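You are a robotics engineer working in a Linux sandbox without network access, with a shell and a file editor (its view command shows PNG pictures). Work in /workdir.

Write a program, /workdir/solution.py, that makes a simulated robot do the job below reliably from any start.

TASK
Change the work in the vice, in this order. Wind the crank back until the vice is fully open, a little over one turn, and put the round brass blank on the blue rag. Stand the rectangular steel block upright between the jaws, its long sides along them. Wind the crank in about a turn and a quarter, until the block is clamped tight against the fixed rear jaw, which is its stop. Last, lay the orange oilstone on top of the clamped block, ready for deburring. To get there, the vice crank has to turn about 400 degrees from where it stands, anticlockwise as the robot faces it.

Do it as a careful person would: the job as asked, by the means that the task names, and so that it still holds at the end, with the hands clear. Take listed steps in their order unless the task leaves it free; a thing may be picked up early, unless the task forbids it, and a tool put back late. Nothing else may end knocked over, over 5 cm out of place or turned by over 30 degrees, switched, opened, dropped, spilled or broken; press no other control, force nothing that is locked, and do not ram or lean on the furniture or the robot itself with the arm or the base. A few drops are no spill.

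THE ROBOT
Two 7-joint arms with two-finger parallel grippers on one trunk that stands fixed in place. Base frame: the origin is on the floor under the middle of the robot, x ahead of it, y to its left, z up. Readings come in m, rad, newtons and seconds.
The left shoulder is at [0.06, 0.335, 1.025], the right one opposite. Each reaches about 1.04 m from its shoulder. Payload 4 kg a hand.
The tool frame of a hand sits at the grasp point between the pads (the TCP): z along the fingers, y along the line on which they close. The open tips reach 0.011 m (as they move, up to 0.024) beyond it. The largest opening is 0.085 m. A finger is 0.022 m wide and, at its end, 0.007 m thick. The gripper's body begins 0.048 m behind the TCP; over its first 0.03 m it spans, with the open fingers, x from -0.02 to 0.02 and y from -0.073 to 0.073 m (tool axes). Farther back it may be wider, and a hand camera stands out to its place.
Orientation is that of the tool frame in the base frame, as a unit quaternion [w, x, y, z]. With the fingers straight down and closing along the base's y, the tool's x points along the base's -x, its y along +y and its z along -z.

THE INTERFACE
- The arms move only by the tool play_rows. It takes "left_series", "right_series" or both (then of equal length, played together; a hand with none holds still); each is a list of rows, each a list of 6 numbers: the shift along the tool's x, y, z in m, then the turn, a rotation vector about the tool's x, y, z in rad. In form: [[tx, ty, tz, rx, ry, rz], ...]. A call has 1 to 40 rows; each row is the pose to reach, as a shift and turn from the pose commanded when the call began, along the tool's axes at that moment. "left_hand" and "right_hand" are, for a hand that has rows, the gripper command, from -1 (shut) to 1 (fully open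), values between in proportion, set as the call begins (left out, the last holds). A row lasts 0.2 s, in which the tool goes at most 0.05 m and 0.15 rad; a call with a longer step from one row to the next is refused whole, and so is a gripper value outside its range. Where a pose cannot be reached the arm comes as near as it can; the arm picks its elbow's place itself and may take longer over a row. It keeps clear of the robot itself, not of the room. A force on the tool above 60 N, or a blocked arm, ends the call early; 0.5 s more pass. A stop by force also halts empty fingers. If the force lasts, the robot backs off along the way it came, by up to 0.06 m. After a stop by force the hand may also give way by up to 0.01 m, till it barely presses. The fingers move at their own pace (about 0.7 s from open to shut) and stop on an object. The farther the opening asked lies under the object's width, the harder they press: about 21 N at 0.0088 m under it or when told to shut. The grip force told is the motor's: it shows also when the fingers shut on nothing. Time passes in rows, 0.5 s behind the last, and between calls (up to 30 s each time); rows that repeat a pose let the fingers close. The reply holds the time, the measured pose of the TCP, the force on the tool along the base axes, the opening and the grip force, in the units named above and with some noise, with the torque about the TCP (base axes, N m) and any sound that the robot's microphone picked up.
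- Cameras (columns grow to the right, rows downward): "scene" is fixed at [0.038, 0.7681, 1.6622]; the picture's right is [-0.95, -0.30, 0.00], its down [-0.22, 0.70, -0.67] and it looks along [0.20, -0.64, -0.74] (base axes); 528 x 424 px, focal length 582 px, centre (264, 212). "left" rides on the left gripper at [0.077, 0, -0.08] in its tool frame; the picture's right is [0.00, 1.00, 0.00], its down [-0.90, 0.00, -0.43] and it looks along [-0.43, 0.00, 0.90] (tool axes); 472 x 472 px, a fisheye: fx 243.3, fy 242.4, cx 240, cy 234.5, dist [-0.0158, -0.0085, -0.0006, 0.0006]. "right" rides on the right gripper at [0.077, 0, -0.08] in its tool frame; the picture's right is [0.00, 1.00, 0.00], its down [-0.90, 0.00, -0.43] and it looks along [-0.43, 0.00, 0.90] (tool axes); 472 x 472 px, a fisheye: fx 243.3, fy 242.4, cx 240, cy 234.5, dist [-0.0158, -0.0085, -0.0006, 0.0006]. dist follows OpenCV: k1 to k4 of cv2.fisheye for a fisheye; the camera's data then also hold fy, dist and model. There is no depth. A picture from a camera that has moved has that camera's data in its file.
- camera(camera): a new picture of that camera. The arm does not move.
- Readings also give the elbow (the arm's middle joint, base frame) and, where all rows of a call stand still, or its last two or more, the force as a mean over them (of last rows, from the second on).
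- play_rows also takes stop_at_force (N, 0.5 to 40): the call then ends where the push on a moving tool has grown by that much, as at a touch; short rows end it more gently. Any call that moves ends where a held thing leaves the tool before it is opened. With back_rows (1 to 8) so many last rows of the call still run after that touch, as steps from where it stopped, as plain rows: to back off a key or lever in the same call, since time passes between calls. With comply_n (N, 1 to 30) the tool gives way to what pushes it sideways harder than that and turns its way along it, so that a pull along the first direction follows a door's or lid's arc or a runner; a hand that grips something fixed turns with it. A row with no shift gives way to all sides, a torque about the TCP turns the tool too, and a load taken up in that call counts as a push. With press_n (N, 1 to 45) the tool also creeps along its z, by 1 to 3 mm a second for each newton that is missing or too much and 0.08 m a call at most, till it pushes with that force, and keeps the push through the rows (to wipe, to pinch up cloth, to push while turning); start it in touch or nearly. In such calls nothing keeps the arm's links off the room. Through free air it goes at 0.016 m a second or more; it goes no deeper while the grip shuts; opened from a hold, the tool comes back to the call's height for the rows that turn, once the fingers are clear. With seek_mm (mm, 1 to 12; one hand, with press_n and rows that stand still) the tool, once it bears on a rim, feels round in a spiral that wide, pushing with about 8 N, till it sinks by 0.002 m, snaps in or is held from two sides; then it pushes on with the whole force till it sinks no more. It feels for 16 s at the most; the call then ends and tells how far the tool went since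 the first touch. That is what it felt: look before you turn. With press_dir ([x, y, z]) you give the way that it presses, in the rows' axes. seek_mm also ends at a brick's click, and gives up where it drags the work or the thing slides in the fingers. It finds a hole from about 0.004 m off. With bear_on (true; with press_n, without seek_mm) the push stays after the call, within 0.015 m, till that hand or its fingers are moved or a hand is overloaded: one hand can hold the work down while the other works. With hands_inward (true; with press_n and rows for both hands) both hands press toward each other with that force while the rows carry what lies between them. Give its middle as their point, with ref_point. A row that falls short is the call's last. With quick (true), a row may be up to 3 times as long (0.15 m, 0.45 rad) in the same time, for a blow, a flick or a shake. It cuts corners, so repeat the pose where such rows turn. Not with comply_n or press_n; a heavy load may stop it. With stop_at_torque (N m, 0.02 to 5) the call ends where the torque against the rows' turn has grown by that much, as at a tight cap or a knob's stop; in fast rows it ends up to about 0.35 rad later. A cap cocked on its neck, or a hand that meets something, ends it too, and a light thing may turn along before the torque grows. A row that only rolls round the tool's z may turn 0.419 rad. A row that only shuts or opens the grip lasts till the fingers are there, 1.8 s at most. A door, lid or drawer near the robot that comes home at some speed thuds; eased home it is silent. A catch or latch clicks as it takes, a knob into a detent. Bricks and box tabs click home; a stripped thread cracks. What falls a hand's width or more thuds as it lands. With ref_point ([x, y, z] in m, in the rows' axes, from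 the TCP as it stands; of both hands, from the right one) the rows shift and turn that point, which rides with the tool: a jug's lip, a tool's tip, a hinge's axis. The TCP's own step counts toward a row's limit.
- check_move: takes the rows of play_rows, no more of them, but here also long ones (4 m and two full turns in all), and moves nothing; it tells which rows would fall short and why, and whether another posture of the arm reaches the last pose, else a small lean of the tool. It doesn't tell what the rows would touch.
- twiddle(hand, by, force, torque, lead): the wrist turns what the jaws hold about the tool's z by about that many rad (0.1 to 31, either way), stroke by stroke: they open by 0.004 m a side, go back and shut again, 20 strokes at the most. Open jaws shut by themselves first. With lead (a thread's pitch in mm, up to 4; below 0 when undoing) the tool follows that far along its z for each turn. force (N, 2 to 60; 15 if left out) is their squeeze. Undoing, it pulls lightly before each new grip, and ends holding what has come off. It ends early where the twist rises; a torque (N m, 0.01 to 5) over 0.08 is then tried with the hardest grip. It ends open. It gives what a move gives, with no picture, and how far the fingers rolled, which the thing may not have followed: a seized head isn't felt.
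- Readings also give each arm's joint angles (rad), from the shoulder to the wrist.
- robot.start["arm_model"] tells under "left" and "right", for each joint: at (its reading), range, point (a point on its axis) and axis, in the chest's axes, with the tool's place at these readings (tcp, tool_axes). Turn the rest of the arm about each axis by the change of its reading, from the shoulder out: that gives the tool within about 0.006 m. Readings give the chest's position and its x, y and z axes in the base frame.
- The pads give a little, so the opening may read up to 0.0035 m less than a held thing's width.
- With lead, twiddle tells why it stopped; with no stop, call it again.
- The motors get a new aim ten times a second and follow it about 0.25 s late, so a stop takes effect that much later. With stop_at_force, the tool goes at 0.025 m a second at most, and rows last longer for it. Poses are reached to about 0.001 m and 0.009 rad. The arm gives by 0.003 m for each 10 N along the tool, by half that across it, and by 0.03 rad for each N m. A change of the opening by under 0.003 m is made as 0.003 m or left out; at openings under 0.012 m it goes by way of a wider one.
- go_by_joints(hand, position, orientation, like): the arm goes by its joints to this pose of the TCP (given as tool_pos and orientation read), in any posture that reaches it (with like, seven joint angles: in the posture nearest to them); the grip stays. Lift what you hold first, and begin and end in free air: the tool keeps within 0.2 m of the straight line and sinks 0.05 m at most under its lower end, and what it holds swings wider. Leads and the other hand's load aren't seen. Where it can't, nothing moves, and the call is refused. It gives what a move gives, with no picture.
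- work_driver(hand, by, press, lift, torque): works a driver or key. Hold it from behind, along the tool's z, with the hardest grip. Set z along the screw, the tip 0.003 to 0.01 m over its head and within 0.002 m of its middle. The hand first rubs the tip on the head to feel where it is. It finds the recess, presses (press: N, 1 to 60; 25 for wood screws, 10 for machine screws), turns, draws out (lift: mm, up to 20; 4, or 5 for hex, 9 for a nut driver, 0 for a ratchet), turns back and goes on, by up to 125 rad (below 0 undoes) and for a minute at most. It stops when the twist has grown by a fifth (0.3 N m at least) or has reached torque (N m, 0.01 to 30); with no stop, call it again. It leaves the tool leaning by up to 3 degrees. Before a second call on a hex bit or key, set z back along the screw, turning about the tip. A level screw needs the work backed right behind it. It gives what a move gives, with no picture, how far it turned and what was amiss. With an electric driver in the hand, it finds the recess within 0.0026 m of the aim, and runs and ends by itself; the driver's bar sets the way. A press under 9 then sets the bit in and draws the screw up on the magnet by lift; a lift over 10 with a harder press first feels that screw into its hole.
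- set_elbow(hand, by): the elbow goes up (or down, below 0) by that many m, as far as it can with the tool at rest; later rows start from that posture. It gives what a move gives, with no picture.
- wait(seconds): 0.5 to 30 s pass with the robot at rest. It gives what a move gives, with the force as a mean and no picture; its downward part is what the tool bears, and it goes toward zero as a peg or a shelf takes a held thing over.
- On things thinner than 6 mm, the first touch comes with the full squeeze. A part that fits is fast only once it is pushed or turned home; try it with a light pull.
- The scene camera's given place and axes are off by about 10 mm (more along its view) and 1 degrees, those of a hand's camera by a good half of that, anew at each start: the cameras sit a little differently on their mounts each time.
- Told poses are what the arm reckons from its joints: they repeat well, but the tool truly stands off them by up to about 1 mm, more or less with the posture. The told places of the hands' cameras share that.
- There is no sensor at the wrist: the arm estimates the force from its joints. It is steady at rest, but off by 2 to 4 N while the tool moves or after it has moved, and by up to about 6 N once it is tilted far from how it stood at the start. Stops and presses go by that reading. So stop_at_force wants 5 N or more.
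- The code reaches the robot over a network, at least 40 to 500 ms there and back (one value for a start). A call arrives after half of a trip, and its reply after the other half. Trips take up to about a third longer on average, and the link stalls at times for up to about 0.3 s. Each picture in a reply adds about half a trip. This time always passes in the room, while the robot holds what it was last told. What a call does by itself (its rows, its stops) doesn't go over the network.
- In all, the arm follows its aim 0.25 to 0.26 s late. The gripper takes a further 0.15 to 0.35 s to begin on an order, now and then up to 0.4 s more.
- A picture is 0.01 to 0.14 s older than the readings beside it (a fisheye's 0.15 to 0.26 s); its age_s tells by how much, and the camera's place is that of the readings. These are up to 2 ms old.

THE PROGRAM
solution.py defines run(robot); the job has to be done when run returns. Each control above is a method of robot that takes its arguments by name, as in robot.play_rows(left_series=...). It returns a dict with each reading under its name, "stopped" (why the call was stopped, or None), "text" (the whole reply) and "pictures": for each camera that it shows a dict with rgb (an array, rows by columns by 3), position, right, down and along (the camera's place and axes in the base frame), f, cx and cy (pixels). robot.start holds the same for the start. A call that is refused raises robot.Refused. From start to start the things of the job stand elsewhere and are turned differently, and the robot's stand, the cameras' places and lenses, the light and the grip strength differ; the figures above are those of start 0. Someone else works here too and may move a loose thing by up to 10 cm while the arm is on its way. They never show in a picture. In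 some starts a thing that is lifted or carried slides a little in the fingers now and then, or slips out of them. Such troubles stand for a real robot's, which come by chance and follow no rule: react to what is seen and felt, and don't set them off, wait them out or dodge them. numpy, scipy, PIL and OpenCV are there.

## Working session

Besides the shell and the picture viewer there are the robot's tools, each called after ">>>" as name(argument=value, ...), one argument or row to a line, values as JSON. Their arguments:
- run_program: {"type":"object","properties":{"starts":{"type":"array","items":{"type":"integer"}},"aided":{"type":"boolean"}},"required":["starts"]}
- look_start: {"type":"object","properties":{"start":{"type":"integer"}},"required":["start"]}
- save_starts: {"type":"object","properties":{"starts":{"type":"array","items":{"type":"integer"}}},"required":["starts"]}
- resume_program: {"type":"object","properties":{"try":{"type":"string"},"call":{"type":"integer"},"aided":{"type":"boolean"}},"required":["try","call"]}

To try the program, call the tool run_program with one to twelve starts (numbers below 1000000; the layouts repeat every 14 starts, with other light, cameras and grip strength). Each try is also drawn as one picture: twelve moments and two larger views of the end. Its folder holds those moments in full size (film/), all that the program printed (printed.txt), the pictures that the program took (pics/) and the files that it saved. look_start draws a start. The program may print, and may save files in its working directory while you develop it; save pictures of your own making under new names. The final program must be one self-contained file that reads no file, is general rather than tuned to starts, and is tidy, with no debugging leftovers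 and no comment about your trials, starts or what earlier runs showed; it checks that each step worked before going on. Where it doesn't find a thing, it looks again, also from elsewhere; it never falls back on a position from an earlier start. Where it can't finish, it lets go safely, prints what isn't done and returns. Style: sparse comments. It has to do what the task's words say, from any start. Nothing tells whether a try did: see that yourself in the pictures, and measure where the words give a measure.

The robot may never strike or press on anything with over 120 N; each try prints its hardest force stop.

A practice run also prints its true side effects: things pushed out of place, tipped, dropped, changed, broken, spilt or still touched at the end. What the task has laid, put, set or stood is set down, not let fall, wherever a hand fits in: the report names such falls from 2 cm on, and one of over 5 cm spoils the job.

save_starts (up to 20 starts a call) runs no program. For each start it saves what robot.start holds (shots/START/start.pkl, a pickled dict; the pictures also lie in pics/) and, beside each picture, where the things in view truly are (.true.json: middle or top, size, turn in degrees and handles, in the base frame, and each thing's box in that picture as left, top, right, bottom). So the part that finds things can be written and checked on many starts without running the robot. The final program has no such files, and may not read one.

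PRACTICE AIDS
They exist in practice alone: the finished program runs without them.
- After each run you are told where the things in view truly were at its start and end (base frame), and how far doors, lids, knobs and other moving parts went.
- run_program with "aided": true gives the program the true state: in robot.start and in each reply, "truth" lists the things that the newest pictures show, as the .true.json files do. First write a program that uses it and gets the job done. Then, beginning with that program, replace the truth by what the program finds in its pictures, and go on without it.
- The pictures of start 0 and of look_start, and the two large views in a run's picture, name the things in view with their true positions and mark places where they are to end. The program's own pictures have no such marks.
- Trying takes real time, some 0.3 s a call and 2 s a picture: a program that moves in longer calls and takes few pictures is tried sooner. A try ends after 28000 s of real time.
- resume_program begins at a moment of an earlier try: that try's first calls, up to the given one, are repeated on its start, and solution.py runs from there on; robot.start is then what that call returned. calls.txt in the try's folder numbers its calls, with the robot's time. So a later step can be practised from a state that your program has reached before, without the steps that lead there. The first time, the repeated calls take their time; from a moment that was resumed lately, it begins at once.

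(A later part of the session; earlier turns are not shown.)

View /workdir/dev/all_scene.png

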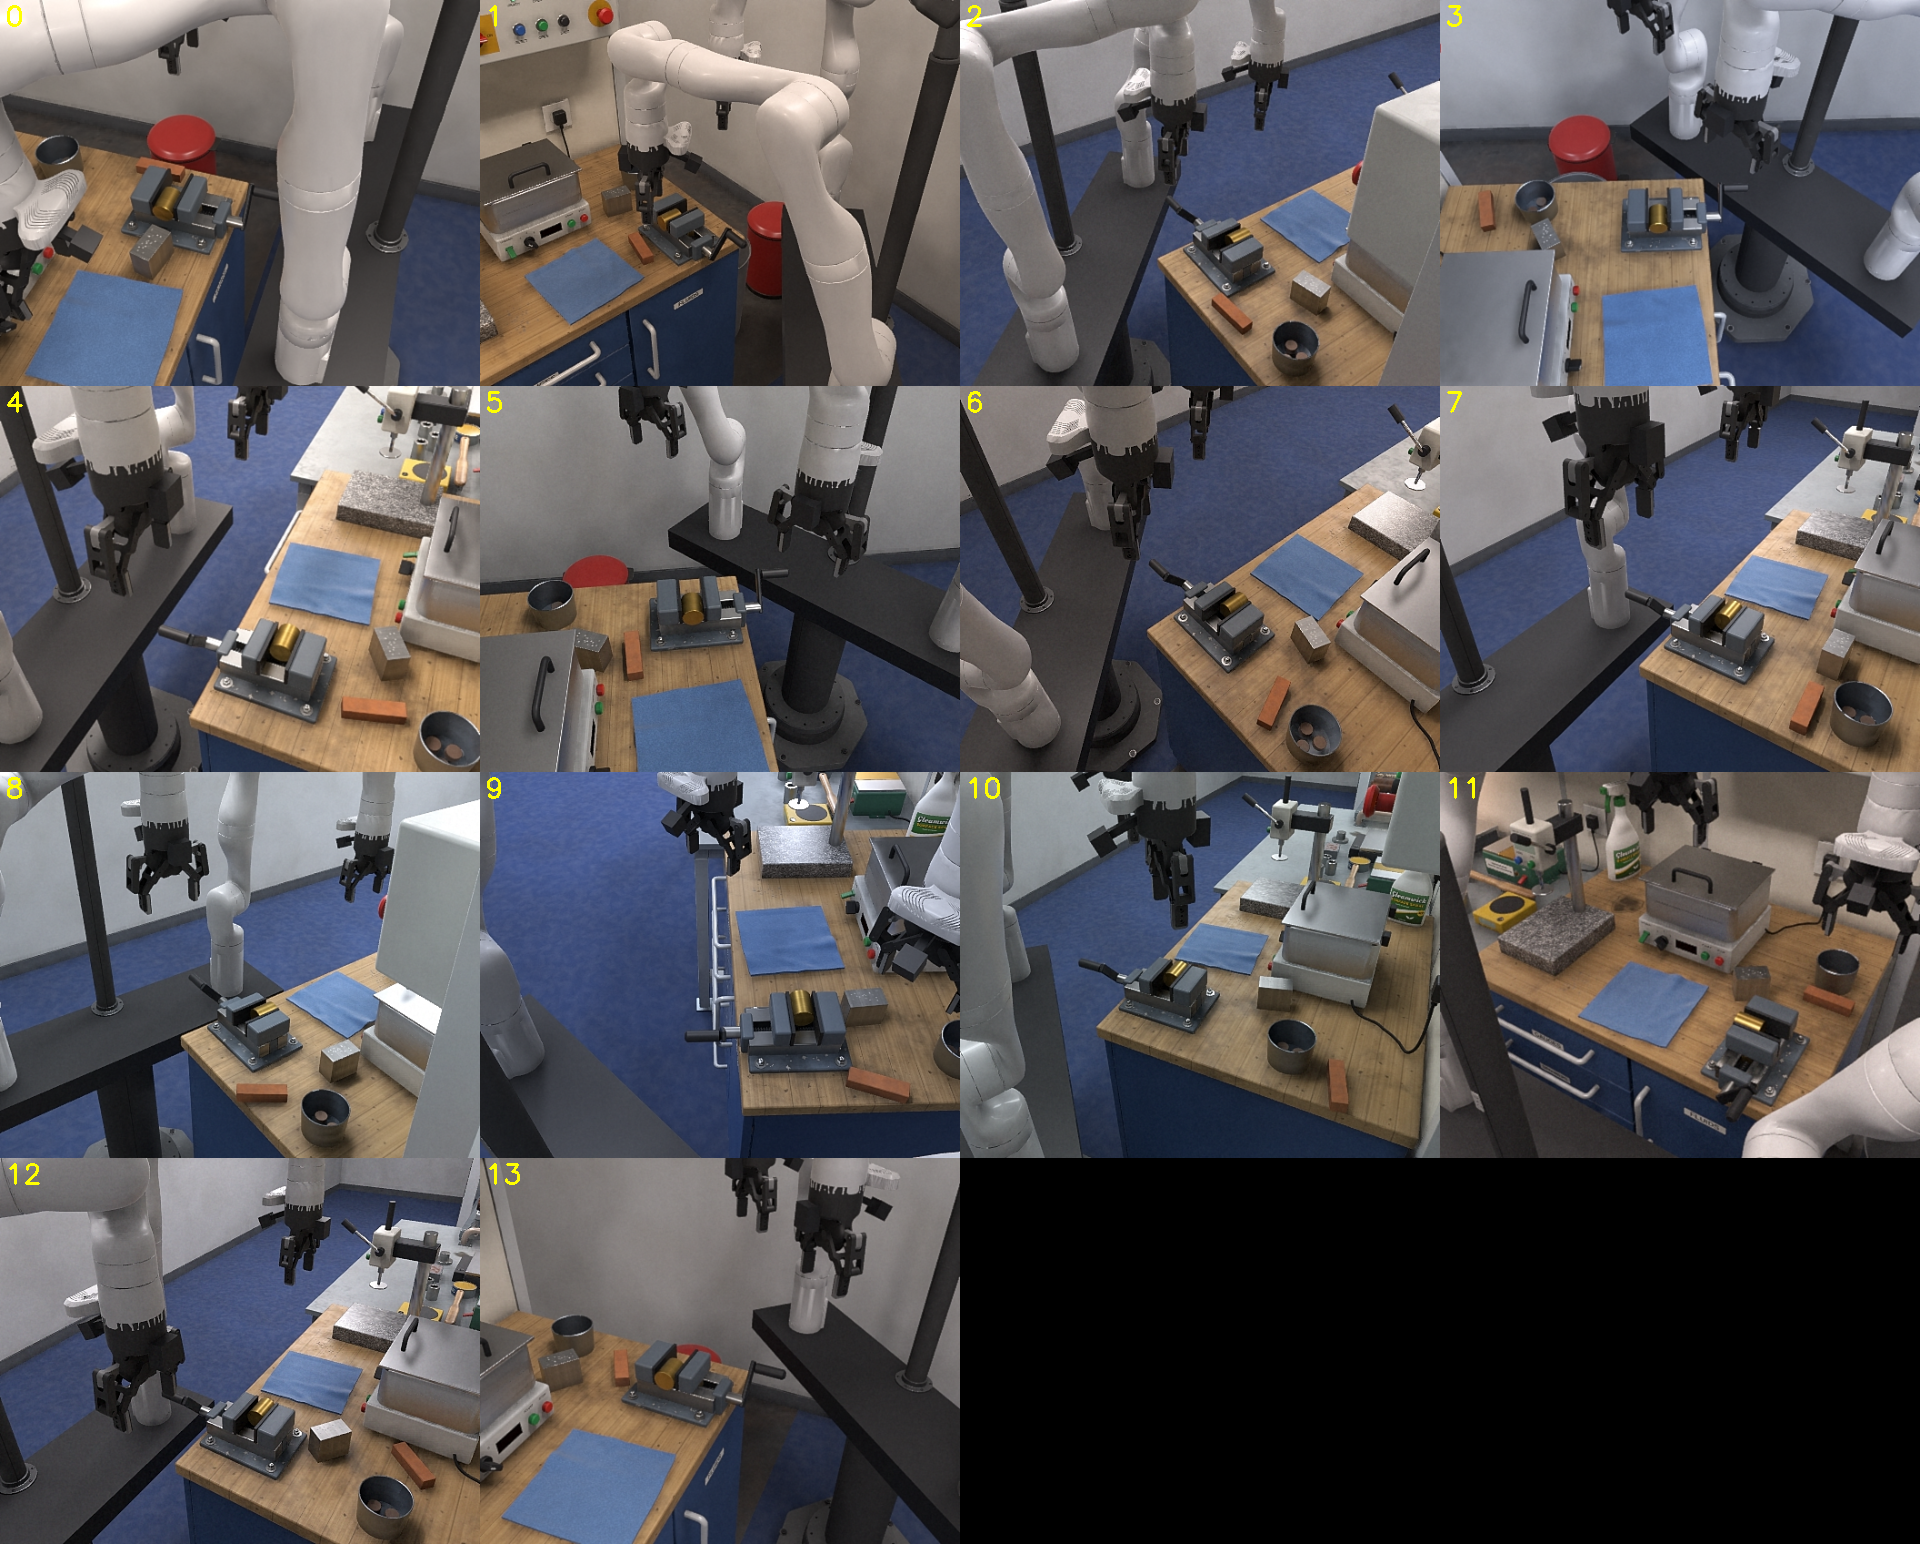

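View /workdir/dev/all_right.png

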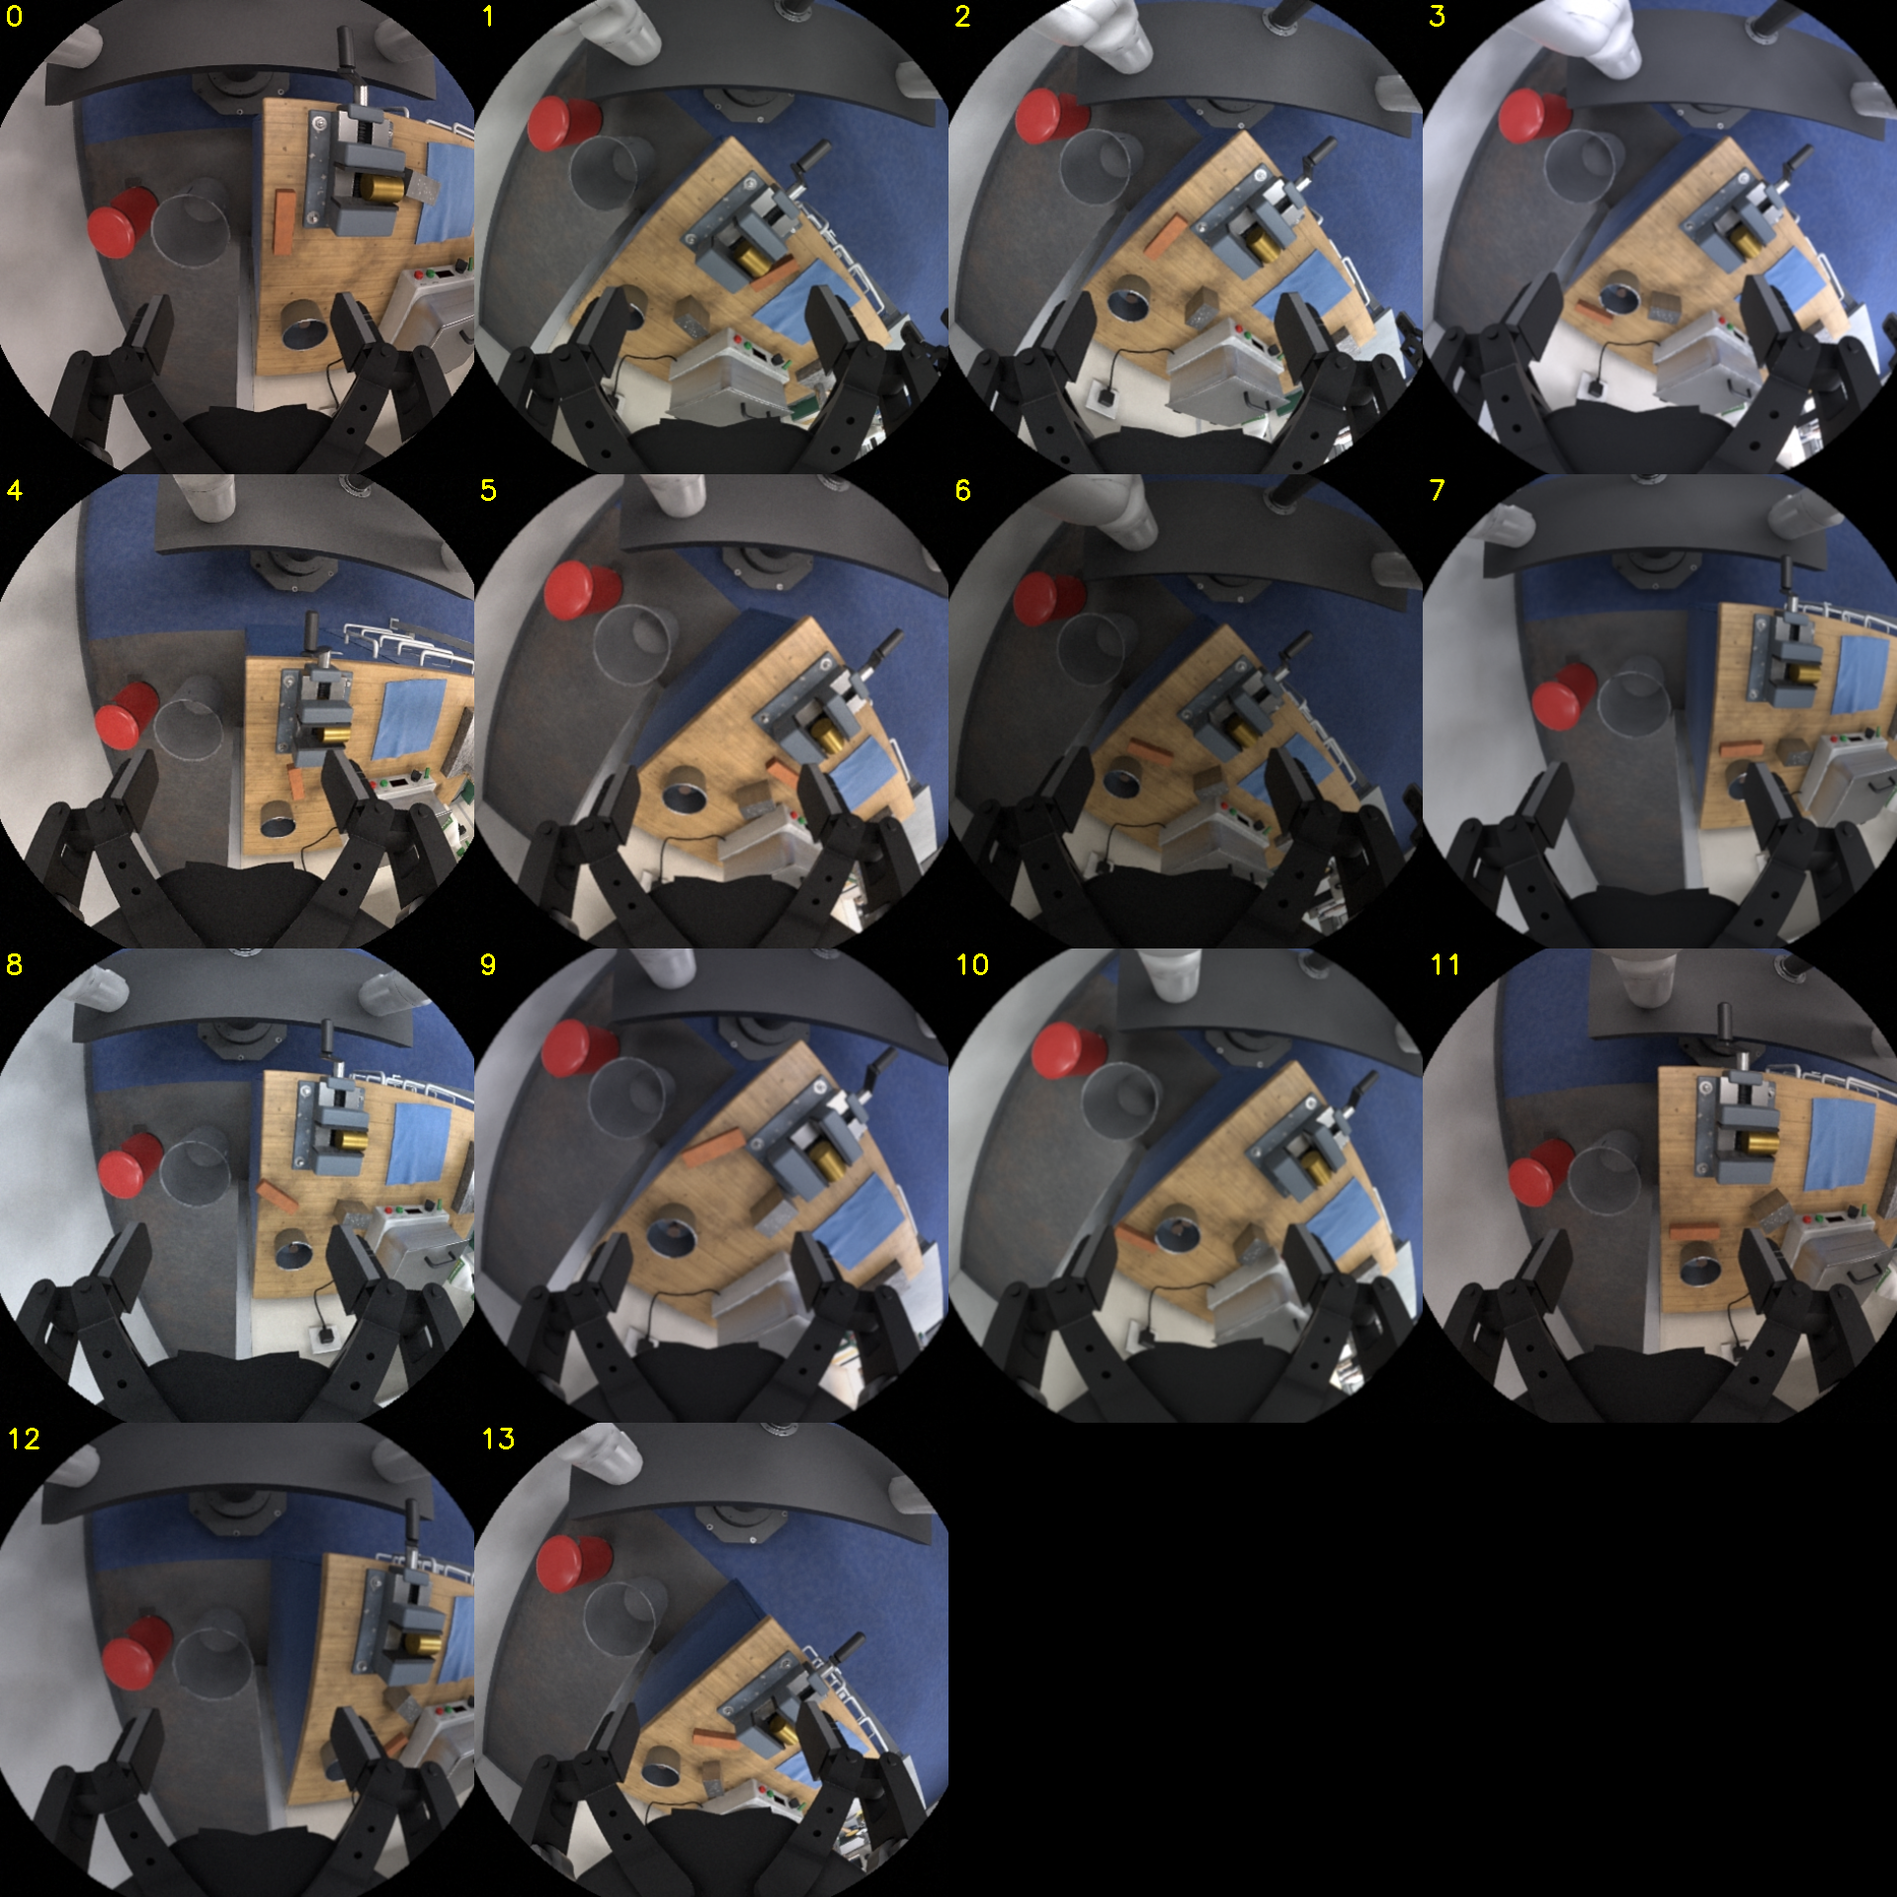

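View /workdir/dev/all_left.png

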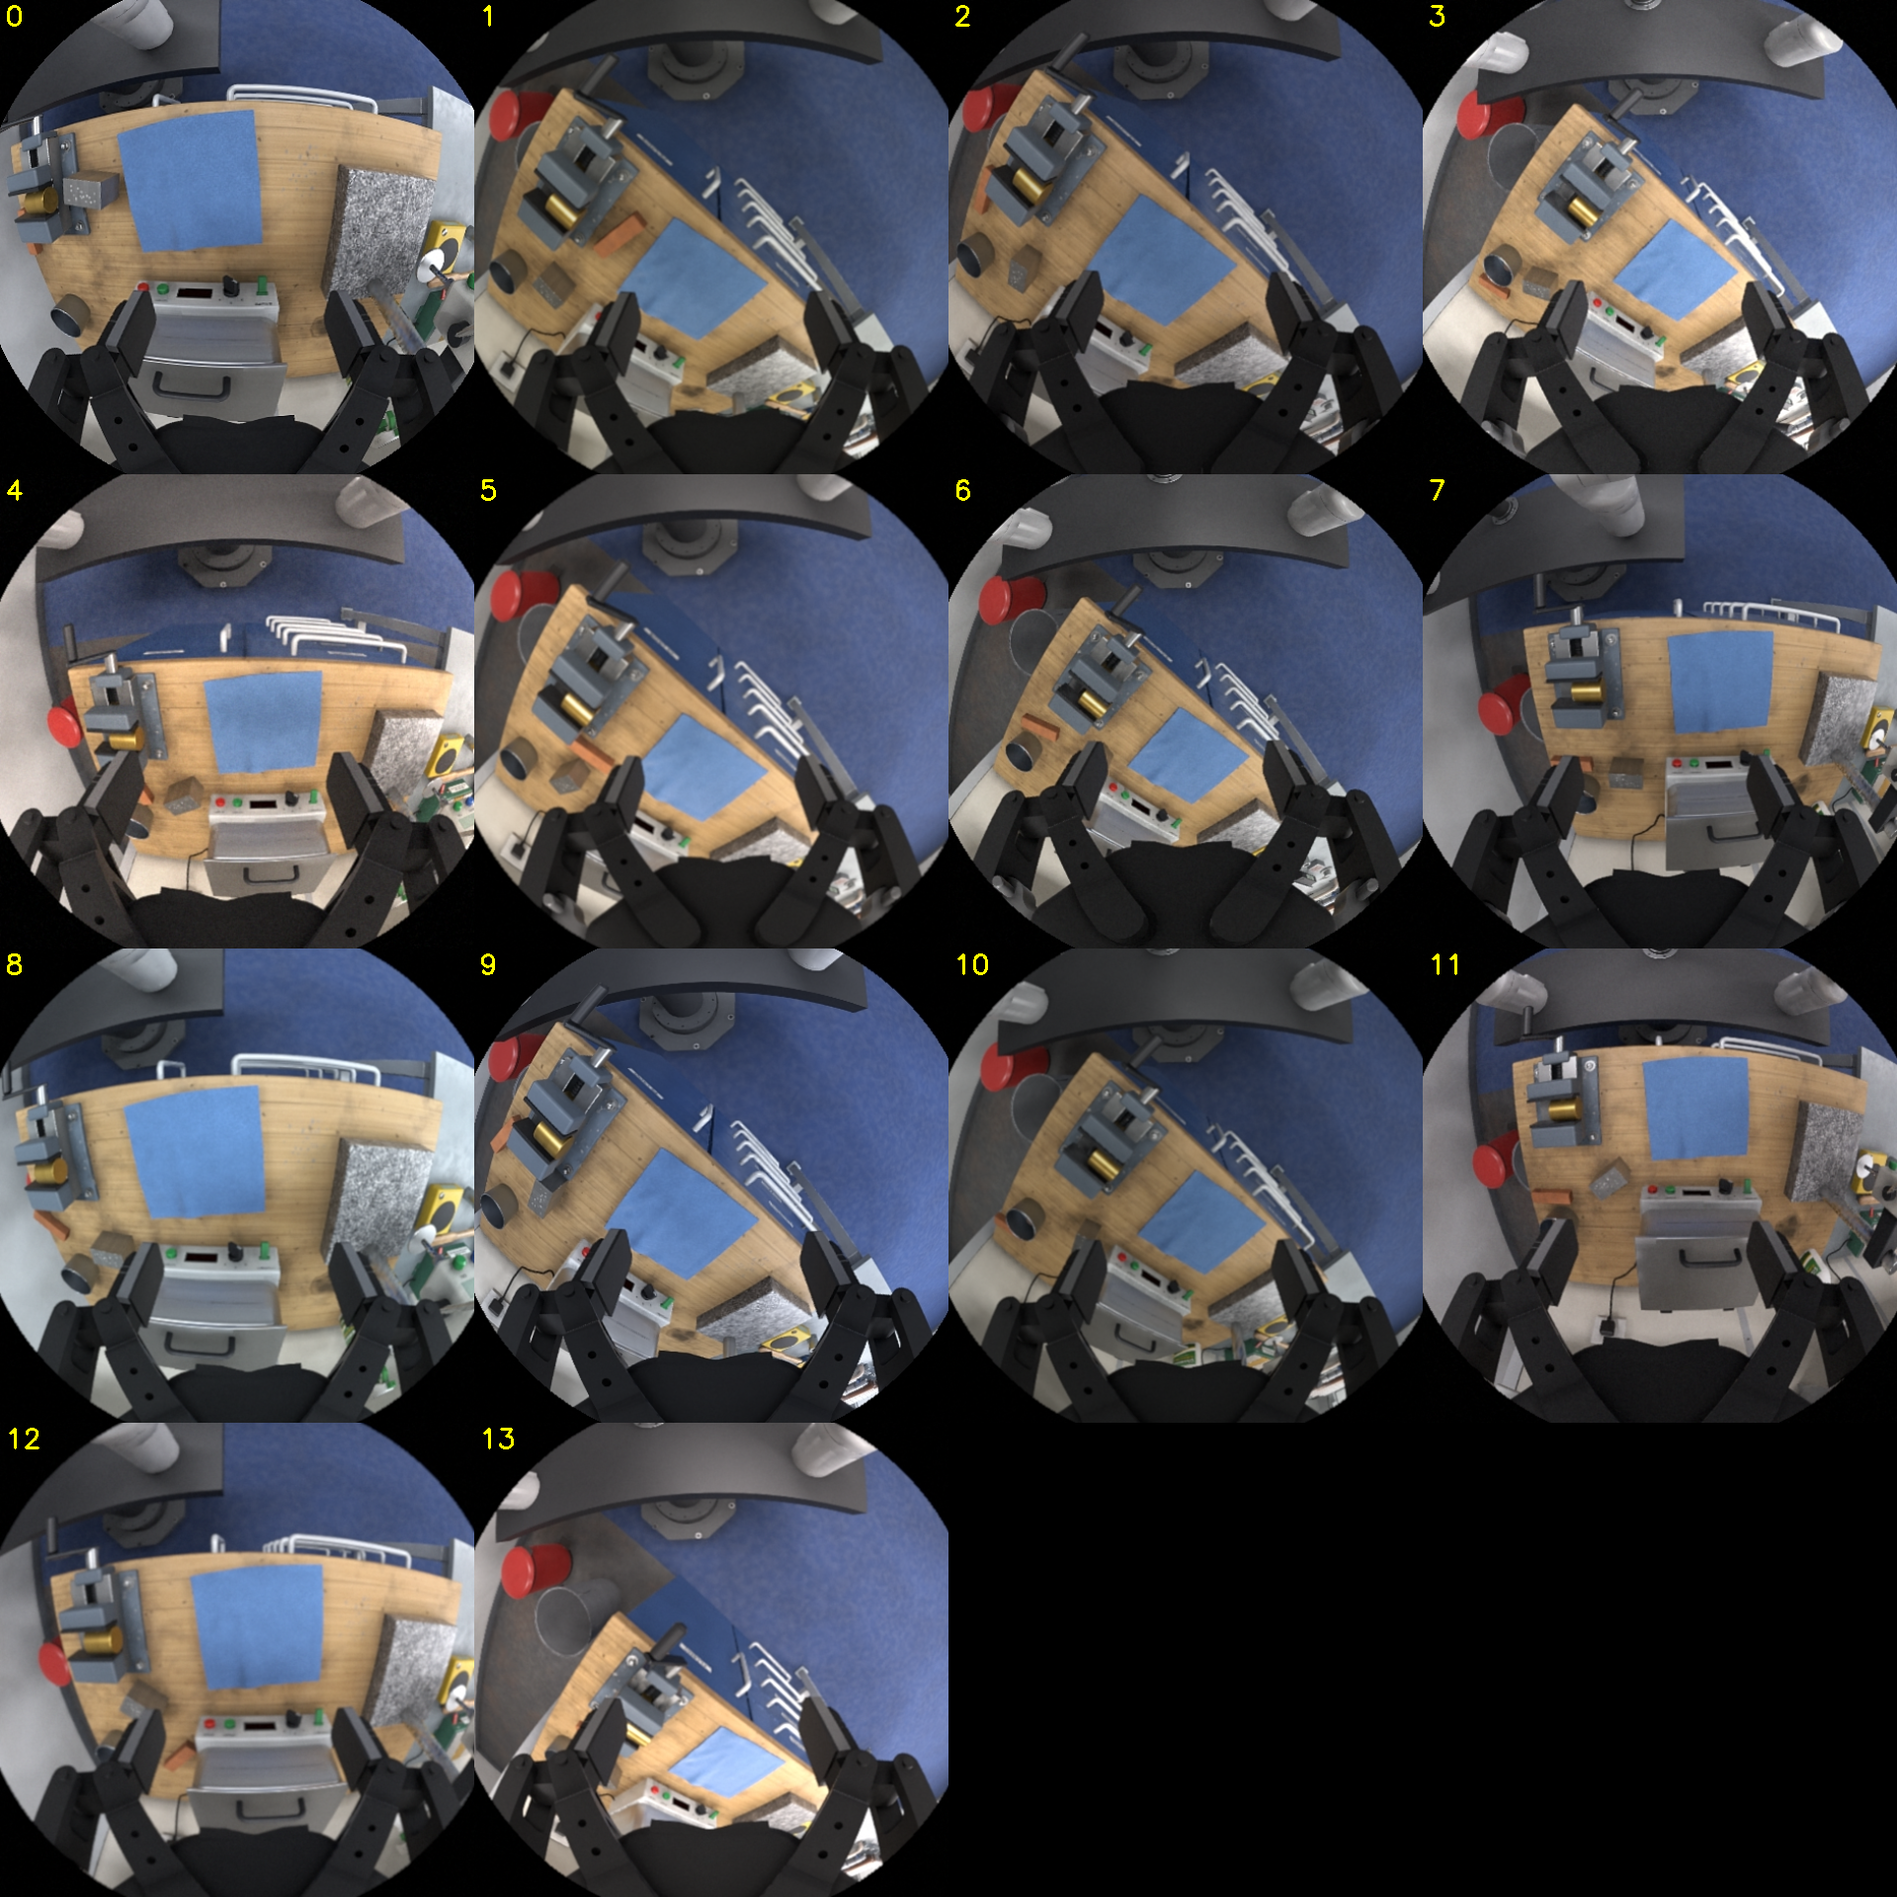

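```bash
cd /workdir && cat > dev/truth.py <<'EOF'
import json, numpy as np
def things(s):
    th={}
    for c in ['scene','right','left']:
        for t in json.load(open(f'/workdir/shots/{s}/pics/000_{c}.true.json'))['things']:
            th[t['name']]=t
    return th
def vice_frame(s):
    th=things(s%14); j=th['vice jaws']; a=np.radians(j['yaw']+90)
    R=np.array([[np.cos(a),-np.sin(a),0],[np.sin(a),np.cos(a),0],[0,0,1]])
    return R,np.array([j['top'][0],j['top'][1],0.86])
EOF
cd dev && python3 -c "
from truth import *
seen=set()
for s in range(14):
    th=things(s);R,o=vice_frame(s);a=th['vice jaws']['yaw']+90
    out=[]
    for n in ['milled steel block','oilstone']:
        t=th[n]; out.append((np.round(R.T@(np.array(t['centre'])-o),3)[:2].tolist(),(t['yaw']-a)%180))
    print(s,o[:2],a,out)
for s in range(14):
    th=things(s);R,o=vice_frame(s);a=th['vice jaws']['yaw']+90
    for n,t in th.items():
        if n in seen: continue
        seen.add(n)
        print(n,np.round(R.T@(np.array(t.get('centre',t.get('top')))-o),3),t.get('size'),[np.round(R.T@(np.array(h)-o),3) for h in t.get('handles',[])], np.round(R.T@(np.array(t['pivot'])-o),3) if 'pivot' in t else '')
import pickle
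for s in range(14):
    d=pickle.load(open(f'../shots/{s}/start.pkl','rb'))
    from scipy.spatial.transform import Rotation as Ro
    for h in ['left','right']:
        q=d[h+'_orientation'];Rt=Ro.from_quat(q[1:]+q[:1]).as_matrix();p=d['pictures'][h]
        print(s,h,np.round(Rt.T@(p['position']-d[h+'_tool_pos']),4),np.round(Rt.T@p['along'],3),p['f'],p['fy'],p['cx'],p['cy'],p['dist'],d[h+'_joint angles'])
"
```

```text
0 [0.352 0.17 ] 0.0 [([0.0, 0.11], 79.0), ([0.077, -0.101], 0.0)]
1 [ 0.44  -0.129] -45.0 [([0.196, 0.063], 79.0), ([0.012, 0.108], 169.0)]
2 [ 0.404 -0.093] -45.0 [([0.192, 0.073], 12.0), ([0.131, -0.088], 5.0)]
3 [ 0.404 -0.093] -45.0 [([0.243, 0.05], 119.0), ([0.4, -0.046], 105.0)]
4 [ 0.502 -0.13 ] 0.0 [([0.168, 0.095], 120.0), ([0.167, -0.015], 15.0)]
5 [ 0.475 -0.093] -45.0 [([0.199, 0.074], 157.0), ([0.12, 0.08], 95.0)]
6 [ 0.44  -0.129] -45.0 [([0.149, 0.101], 162.0), ([0.19, -0.047], 111.0)]
7 [0.402 0.27 ] 0.0 [([0.206, 0.068], 88.0), ([0.2, -0.064], 92.0)]
8 [0.402 0.17 ] 0.0 [([0.184, 0.081], 84.0), ([0.149, -0.094], 54.0)]
9 [ 0.404 -0.093] -45.0 [([0.127, 0.049], 5.0), ([0.122, -0.102], 160.0)]
10 [ 0.404 -0.093] -45.0 [([0.205, 0.092], 16.0), ([0.375, -0.086], 105.0)]
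11 [ 0.352 -0.18 ] 0.0 [([0.151, 0.088], 126.0), ([0.205, -0.063], 89.0)]
12 [0.402 0.27 ] 0.0 [([0.14, 0.054], 53.0), ([0.295, 0.093], 138.0)]
13 [ 0.546 -0.023] -45.0 [([0.226, 0.064], 54.0), ([0.137, -0.016], 124.0)]
vice crank [-0.11  -0.016  0.047] None [array([-0.172, -0.042,  0.079])] [-0.106  0.     0.028]
short brass blank [0.003 0.023 0.065] [0.04, 0.04, 0.05] [] 
blue rag [0.014 0.26  0.003] None [] 
milled steel block [0.   0.11 0.03] [0.07, 0.04, 0.06] [] 
vice jaws [0.    0.    0.045] [0.08, 0.046] [] 
oilstone [ 0.077 -0.101  0.012] [0.1, 0.028, 0.024] [] 
gauge lever [0.008 0.506 0.297] None [array([-0.02 ,  0.501,  0.316])] [0.063 0.519 0.26 ]
gauge on button [0.029 0.542 0.233] None [array([0.024, 0.542, 0.233])] 
gauge probe [0.063 0.56  0.195] None [] 
gauge zero button [0.029 0.578 0.233] None [array([0.024, 0.578, 0.233])] 
vice jaw [-0.035  0.     0.062] None [] 
cleaner timer [0.163 0.318 0.04 ] None [array([0.157, 0.318, 0.04 ])] [0.176 0.318 0.04 ]
cleaner power switch [0.165 0.366 0.038] None [array([0.156, 0.366, 0.034])] [0.176 0.366 0.042]
cleaner lid [0.282 0.27  0.171] None [array([0.213, 0.27 , 0.205])] [0.392 0.27  0.17 ]
height gauge [0.088 0.56  0.187] [0.17, 0.22, 0.375] [] 
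cleaner start button [0.17  0.208 0.042] None [array([0.164, 0.208, 0.042])] 
cleaner stop button [0.169 0.173 0.042] None [array([0.163, 0.173, 0.042])] 
emergency stop [ 0.333 -0.035  0.475] None [array([ 0.327, -0.035,  0.475])] 
scrap tin [ 0.278 -0.05   0.03 ] [0.088, 0.086, 0.06] [] 
steel offcut [ 0.263 -0.041  0.011] [0.024, 0.024, 0.014] [] 
shut button [0.351 0.065 0.475] None [array([0.345, 0.065, 0.475])] 
open button [0.35  0.12  0.475] None [array([0.345, 0.12 , 0.475])] 
0 left [ 0.0762 -0.0006 -0.0803] [-0.429  0.     0.903] 243.3 242.4 240.0 234.5 [-0.0158 -0.0085 -0.0006  0.0006] [-0.068, 0.079, 0.503, 1.531, -0.037, 1.541, -2.567]
0 right [ 0.0777 -0.001  -0.0807] [-0.43  -0.001  0.903] 243.3 242.4 240.0 234.5 [-0.0158 -0.0085 -0.0006  0.0006] [0.813, 0.374, -0.019, 1.14, 0.005, 1.627, 2.309]
1 left [ 0.0762  0.0009 -0.0808] [-0.429  0.     0.903] 243.3 242.4 240.0 234.5 [-0.0158 -0.0085 -0.0006  0.0006] [0.309, 0.361, -0.358, 1.183, 0.124, 1.618, 2.501]
1 right [ 0.0758 -0.0015 -0.0811] [-0.429  0.     0.903] 243.3 242.4 240.0 234.5 [-0.0158 -0.0085 -0.0006  0.0006] [0.475, 0.01, -0.038, 1.4, 0.0, 1.731, 2.628]
2 left [ 0.0778  0.0012 -0.0808] [-0.43   0.001  0.903] 243.3 242.4 240.0 234.5 [-0.0158 -0.0085 -0.0006  0.0006] [0.058, 0.325, -0.614, 1.271, 0.185, 1.6, 2.499]
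2 right [ 0.0754  0.0011 -0.0809] [-0.429  0.001  0.903] 243.3 242.4 240.0 234.5 [-0.0158 -0.0085 -0.0006  0.0006] [0.948, -0.073, 0.45, 1.401, 0.033, 1.805, 2.649]
3 left [ 0.076   0.0003 -0.0803] [-0.43   0.001  0.903] 243.3 242.4 240.0 234.5 [-0.0158 -0.0085 -0.0006  0.0006] [0.709, 0.286, -0.026, 0.991, 0.009, 1.864, 2.41]
3 right [ 0.0766 -0.0014 -0.0806] [-0.43   0.001  0.903] 243.3 242.4 240.0 234.5 [-0.0158 -0.0085 -0.0006  0.0006] [1.229, -0.175, 0.649, 1.368, 0.112, 1.908, 2.592]
4 left [ 0.077   0.001  -0.0808] [-0.43   0.001  0.903] 243.3 242.4 240.0 234.5 [-0.0158 -0.0085 -0.0006  0.0006] [0.682, 0.194, 0.017, 1.236, -0.003, 1.714, 2.475]
4 right [ 0.0754  0.0003 -0.0806] [-0.431  0.001  0.902] 243.3 242.4 240.0 234.5 [-0.0158 -0.0085 -0.0006  0.0006] [0.19, 0.016, 0.01, 1.368, 0.0, 1.758, 2.964]
5 left [ 0.076   0.0006 -0.0803] [-0.429 -0.001  0.903] 243.3 242.4 240.0 234.5 [-0.0158 -0.0085 -0.0006  0.0006] [0.168, 0.34, -0.503, 1.234, 0.162, 1.606, 2.499]
5 right [ 0.0761 -0.0008 -0.0807] [-0.429 -0.002  0.903] 243.3 242.4 240.0 234.5 [-0.0158 -0.0085 -0.0006  0.0006] [2.063, -0.436, 1.278, 1.513, 0.422, 1.745, 2.409]
6 left [ 0.0761 -0.0004 -0.0806] [-0.43  -0.001  0.903] 243.3 242.4 240.0 234.5 [-0.0158 -0.0085 -0.0006  0.0006] [0.717, 0.286, -0.016, 1.005, 0.005, 1.85, 2.41]
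6 right [ 0.0778 -0.0012 -0.0809] [-0.429 -0.002  0.903] 243.3 242.4 240.0 234.5 [-0.0158 -0.0085 -0.0006  0.0006] [1.524, -0.18, 0.874, 1.384, 0.14, 1.871, 2.527]
7 left [ 0.0767  0.0009 -0.0804] [-0.43  -0.001  0.903] 243.3 242.4 240.0 234.5 [-0.0158 -0.0085 -0.0006  0.0006] [-0.091, -0.019, 0.208, 1.349, 0.003, 1.81, -2.841]
7 right [ 0.0758 -0.0006 -0.0805] [-0.43  -0.     0.903] 243.3 242.4 240.0 234.5 [-0.0158 -0.0085 -0.0006  0.0006] [0.846, 0.492, -0.005, 0.597, 0.003, 2.051, 2.29]
8 left [ 0.0778  0.0012 -0.0805] [-0.432 -0.001  0.902] 243.3 242.4 240.0 234.5 [-0.0158 -0.0085 -0.0006  0.0006] [-0.246, 0.101, 0.295, 1.497, -0.03, 1.545, -2.599]
8 right [ 0.0751  0.001  -0.0811] [-0.432 -0.001  0.902] 243.3 242.4 240.0 234.5 [-0.0158 -0.0085 -0.0006  0.0006] [0.794, 0.426, -0.005, 0.668, 0.003, 2.047, 2.344]
9 left [ 0.0774  0.0008 -0.0806] [-0.43   0.     0.903] 243.3 242.4 240.0 234.5 [-0.0158 -0.0085 -0.0006  0.0006] [0.061, 0.293, -0.555, 1.302, 0.154, 1.588, 2.548]
9 right [ 0.0757  0.0009 -0.0806] [-0.43   0.001  0.903] 243.3 242.4 240.0 234.5 [-0.0158 -0.0085 -0.0006  0.0006] [-0.841, 0.232, -1.363, 1.419, 0.229, 1.672, 2.649]
10 left [ 0.0782  0.0003 -0.0807] [-0.43   0.001  0.903] 243.3 242.4 240.0 234.5 [-0.0158 -0.0085 -0.0006  0.0006] [0.621, 0.272, -0.147, 1.04, 0.04, 1.831, 2.389]
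10 right [ 0.0766  0.0019 -0.0808] [-0.431  0.001  0.902] 243.3 242.4 240.0 234.5 [-0.0158 -0.0085 -0.0006  0.0006] [1.901, -0.422, 1.133, 1.405, 0.401, 1.897, 2.473]
11 left [ 0.0756 -0.0006 -0.0804] [-0.429 -0.001  0.903] 243.3 242.4 240.0 234.5 [-0.0158 -0.0085 -0.0006  0.0006] [0.777, 0.407, -0.007, 0.682, 0.002, 2.049, 2.358]
11 right [ 0.0776 -0.0015 -0.0807] [-0.43  -0.001  0.903] 243.3 242.4 240.0 234.5 [-0.0158 -0.0085 -0.0006  0.0006] [1.885, -0.522, 1.018, 1.494, 0.463, 1.904, 2.37]
12 left [ 0.0763  0.0014 -0.0803] [-0.432 -0.     0.902] 243.3 242.4 240.0 234.5 [-0.0158 -0.0085 -0.0006  0.0006] [-0.147, 0.099, 0.417, 1.436, -0.04, 1.613, -2.581]
12 right [ 0.0754 -0.0008 -0.0811] [-0.432 -0.001  0.902] 243.3 242.4 240.0 234.5 [-0.0158 -0.0085 -0.0006  0.0006] [0.813, 0.375, -0.021, 1.138, 0.007, 1.628, 2.309]
13 left [ 0.0772 -0.0012 -0.0803] [-0.431 -0.001  0.902] 243.3 242.4 240.0 234.5 [-0.0158 -0.0085 -0.0006  0.0006] [0.3, 0.119, -0.349, 1.41, 0.044, 1.62, 2.498]
13 right [ 0.0787  0.0005 -0.081 ] [-0.431  0.     0.902] 243.3 242.4 240.0 234.5 [-0.0158 -0.0085 -0.0006  0.0006] [0.185, 0.108, -0.461, 1.407, 0.047, 1.637, 2.503]
```

```bash
cd /workdir && cat > dev/base.py <<'EOF'
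import pickle
import numpy as np
from scipy.spatial.transform import Rotation as Rot

def rotz(a):
    c, s = np.cos(a), np.sin(a)
    return np.array([[c, -s, 0], [s, c, 0], [0, 0, 1.0]])
def rv(v):
    return Rot.from_rotvec(v).as_matrix()
DOWN = np.diag([-1.0, 1.0, -1.0])
def down(yaw):
    return rotz(yaw) @ DOWN

class Bot:
    def __init__(self, robot):
        self.r = robot
        self.last = robot.start
        self.cmd = {h: self.pose(h) for h in ('left', 'right')}
        self.n = 0
    def pose(self, h):
        q = self.last[h + '_orientation']
        return np.array(self.last[h + '_tool_pos'], float), Rot.from_quat([*q[1:], q[0]]).as_matrix()
    def upd(self, rep):
        self.last = {**self.last, **rep}
        return rep
    def play(self, h, poses, grip=None, **kw):
        p0, R0 = self.cmd[h]
        rows = [[*map(float, R0.T @ (p - p0)), *map(float, Rot.from_matrix(R0.T @ R).as_rotvec())] for p, R in poses]
        a = {h + '_series': rows, **kw}
        if grip is not None:
            a[h + '_hand'] = grip
        rep = self.upd(self.r.play_rows(**a))
        self.cmd[h] = poses[-1]
        if rep['stopped'] or np.linalg.norm(self.pose(h)[0] - poses[-1][0]) > 0.008:
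            print('STOP', rep['text'])
            self.cmd[h] = self.pose(h)
        return rep
    def move(self, h, p, R=None, step=0.035, turn=0.13, hold=1, **kw):
        p0, R0 = self.cmd[h]
        R = R0 if R is None else R
        p = np.array(p, float)
        w = Rot.from_matrix(R @ R0.T).as_rotvec()
        n = int(max(1, np.ceil(np.linalg.norm(p - p0) / step), np.ceil(np.linalg.norm(w) / turn)))
        poses = [(p0 + (p - p0) * k / n, rv(w * k / n) @ R0) for k in range(1, n + 1)]
        poses += [poses[-1]] * hold
        for i in range(0, len(poses), 40):
            rep = self.play(h, poses[i:i + 40], **kw)
            if rep['stopped']:
                break
        return rep
    def shot(self, h, tag=''):
        rep = self.upd(self.r.camera(camera=h))
        d = dict(pic=rep['pictures'][h], cam=h, tag=tag, truth=rep.get('truth'))
        if h != 'scene':
            d['pose'] = self.pose(h)
            d['gap'] = self.last[h + '_finger_gap']
        pickle.dump(d, open('shot%03d.pkl' % self.n, 'wb'))
        self.n += 1
        return rep
def truth(rep):
    t = rep['truth']
    if isinstance(t, dict):
        t = t['things']
    return {x['name']: x for x in t}
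EOF
cat > dev/ex1.py <<'EOF'
def aim(o, Rv, at, dist, yaw, pitch, roll=0):
    R = Rv @ rotz(yaw) @ rv([0, pitch, 0]) @ rv([roll, 0, 0]) @ DOWN
    along = R @ np.array([-0.43, 0, 0.9])
    cam = o + Rv @ np.array(at) - along * dist
    return cam - R @ np.array([0.077, 0, -0.08]), R
def run(robot):
    b = Bot(robot)
    th = truth(robot.start)
    j = th['vice jaws']
    Rv = rotz(np.radians(j['yaw'] + 90)); o = np.array([*j['top'][:2], 0.86])
    rep = b.move('left', [0.35, 0.55, 1.25])
    print(rep['text']); print(rep.keys(), rep['pictures'].keys())
    h = 'right'
    b.move(h, [0.45, -0.2, 1.2])
    first = True
    for at, dist, yaw, pitch, roll in [([-0.03,0,0.05],0.25,0,0,0), ([-0.03,0,0.05],0.25,0,0.44,0), ([-0.03,0,0.05],0.25,0,0.2,0.5), ([-0.03,0,0.05],0.25,0,0.2,-0.5),
        ([-0.03,0,0.05],0.25,0.8,0,0), ([-0.03,0,0.05],0.25,1.57,0,0), ([-0.03,0,0.05],0.25,1.57,-0.4,0), ([-0.03,0,0.05],0.25,1.57,0.44,0),
        ([-0.15,0,0.05],0.22,1.57,0.3,0), ([-0.15,0,0.05],0.25,1.57,-0.4,0),([-0.15,0,0.05],0.22,0.8,0.3,0),([-0.15,0,0.05],0.22,0,0.3,0),
        ([-0.03,0,0.05],0.25,-0.8,0,0), ([-0.03,0,0.05],0.25,-1.57,0,0), ([-0.03,0,0.05],0.25,-1.57,-0.4,0),([-0.15,0,0.05],0.25,-1.57,-0.3,0),
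        ([0.15,0,0.0],0.33,-0.8,0.2,0), ([0.15,0,0.0],0.33,0,0.2,0), ([0.15,0,0.0],0.33,0.8,0.2,0), ([0.2,0.1,0.1],0.4,0,-0.4,0)]:
        p, R = aim(o, Rv, at, dist, yaw, pitch, roll)
        rep = b.move(h, p, R, hold=2)
        print(np.round(p,3), b.last[h+'_tool_pos'], b.last[h+'_joint angles'], b.last[h+'_wrist_force'])
        rep = b.shot(h)
        if first: print(rep['text'], rep.keys()); first = False
    p0,R0=b.cmd[h]
    print(robot.check_move(right_series=[[0.5,0,0,0,0,0],[0,0,0,0,0,3.0]]))
EOF
cat dev/base.py dev/ex1.py > solution.py
```

```text
(no output)
```

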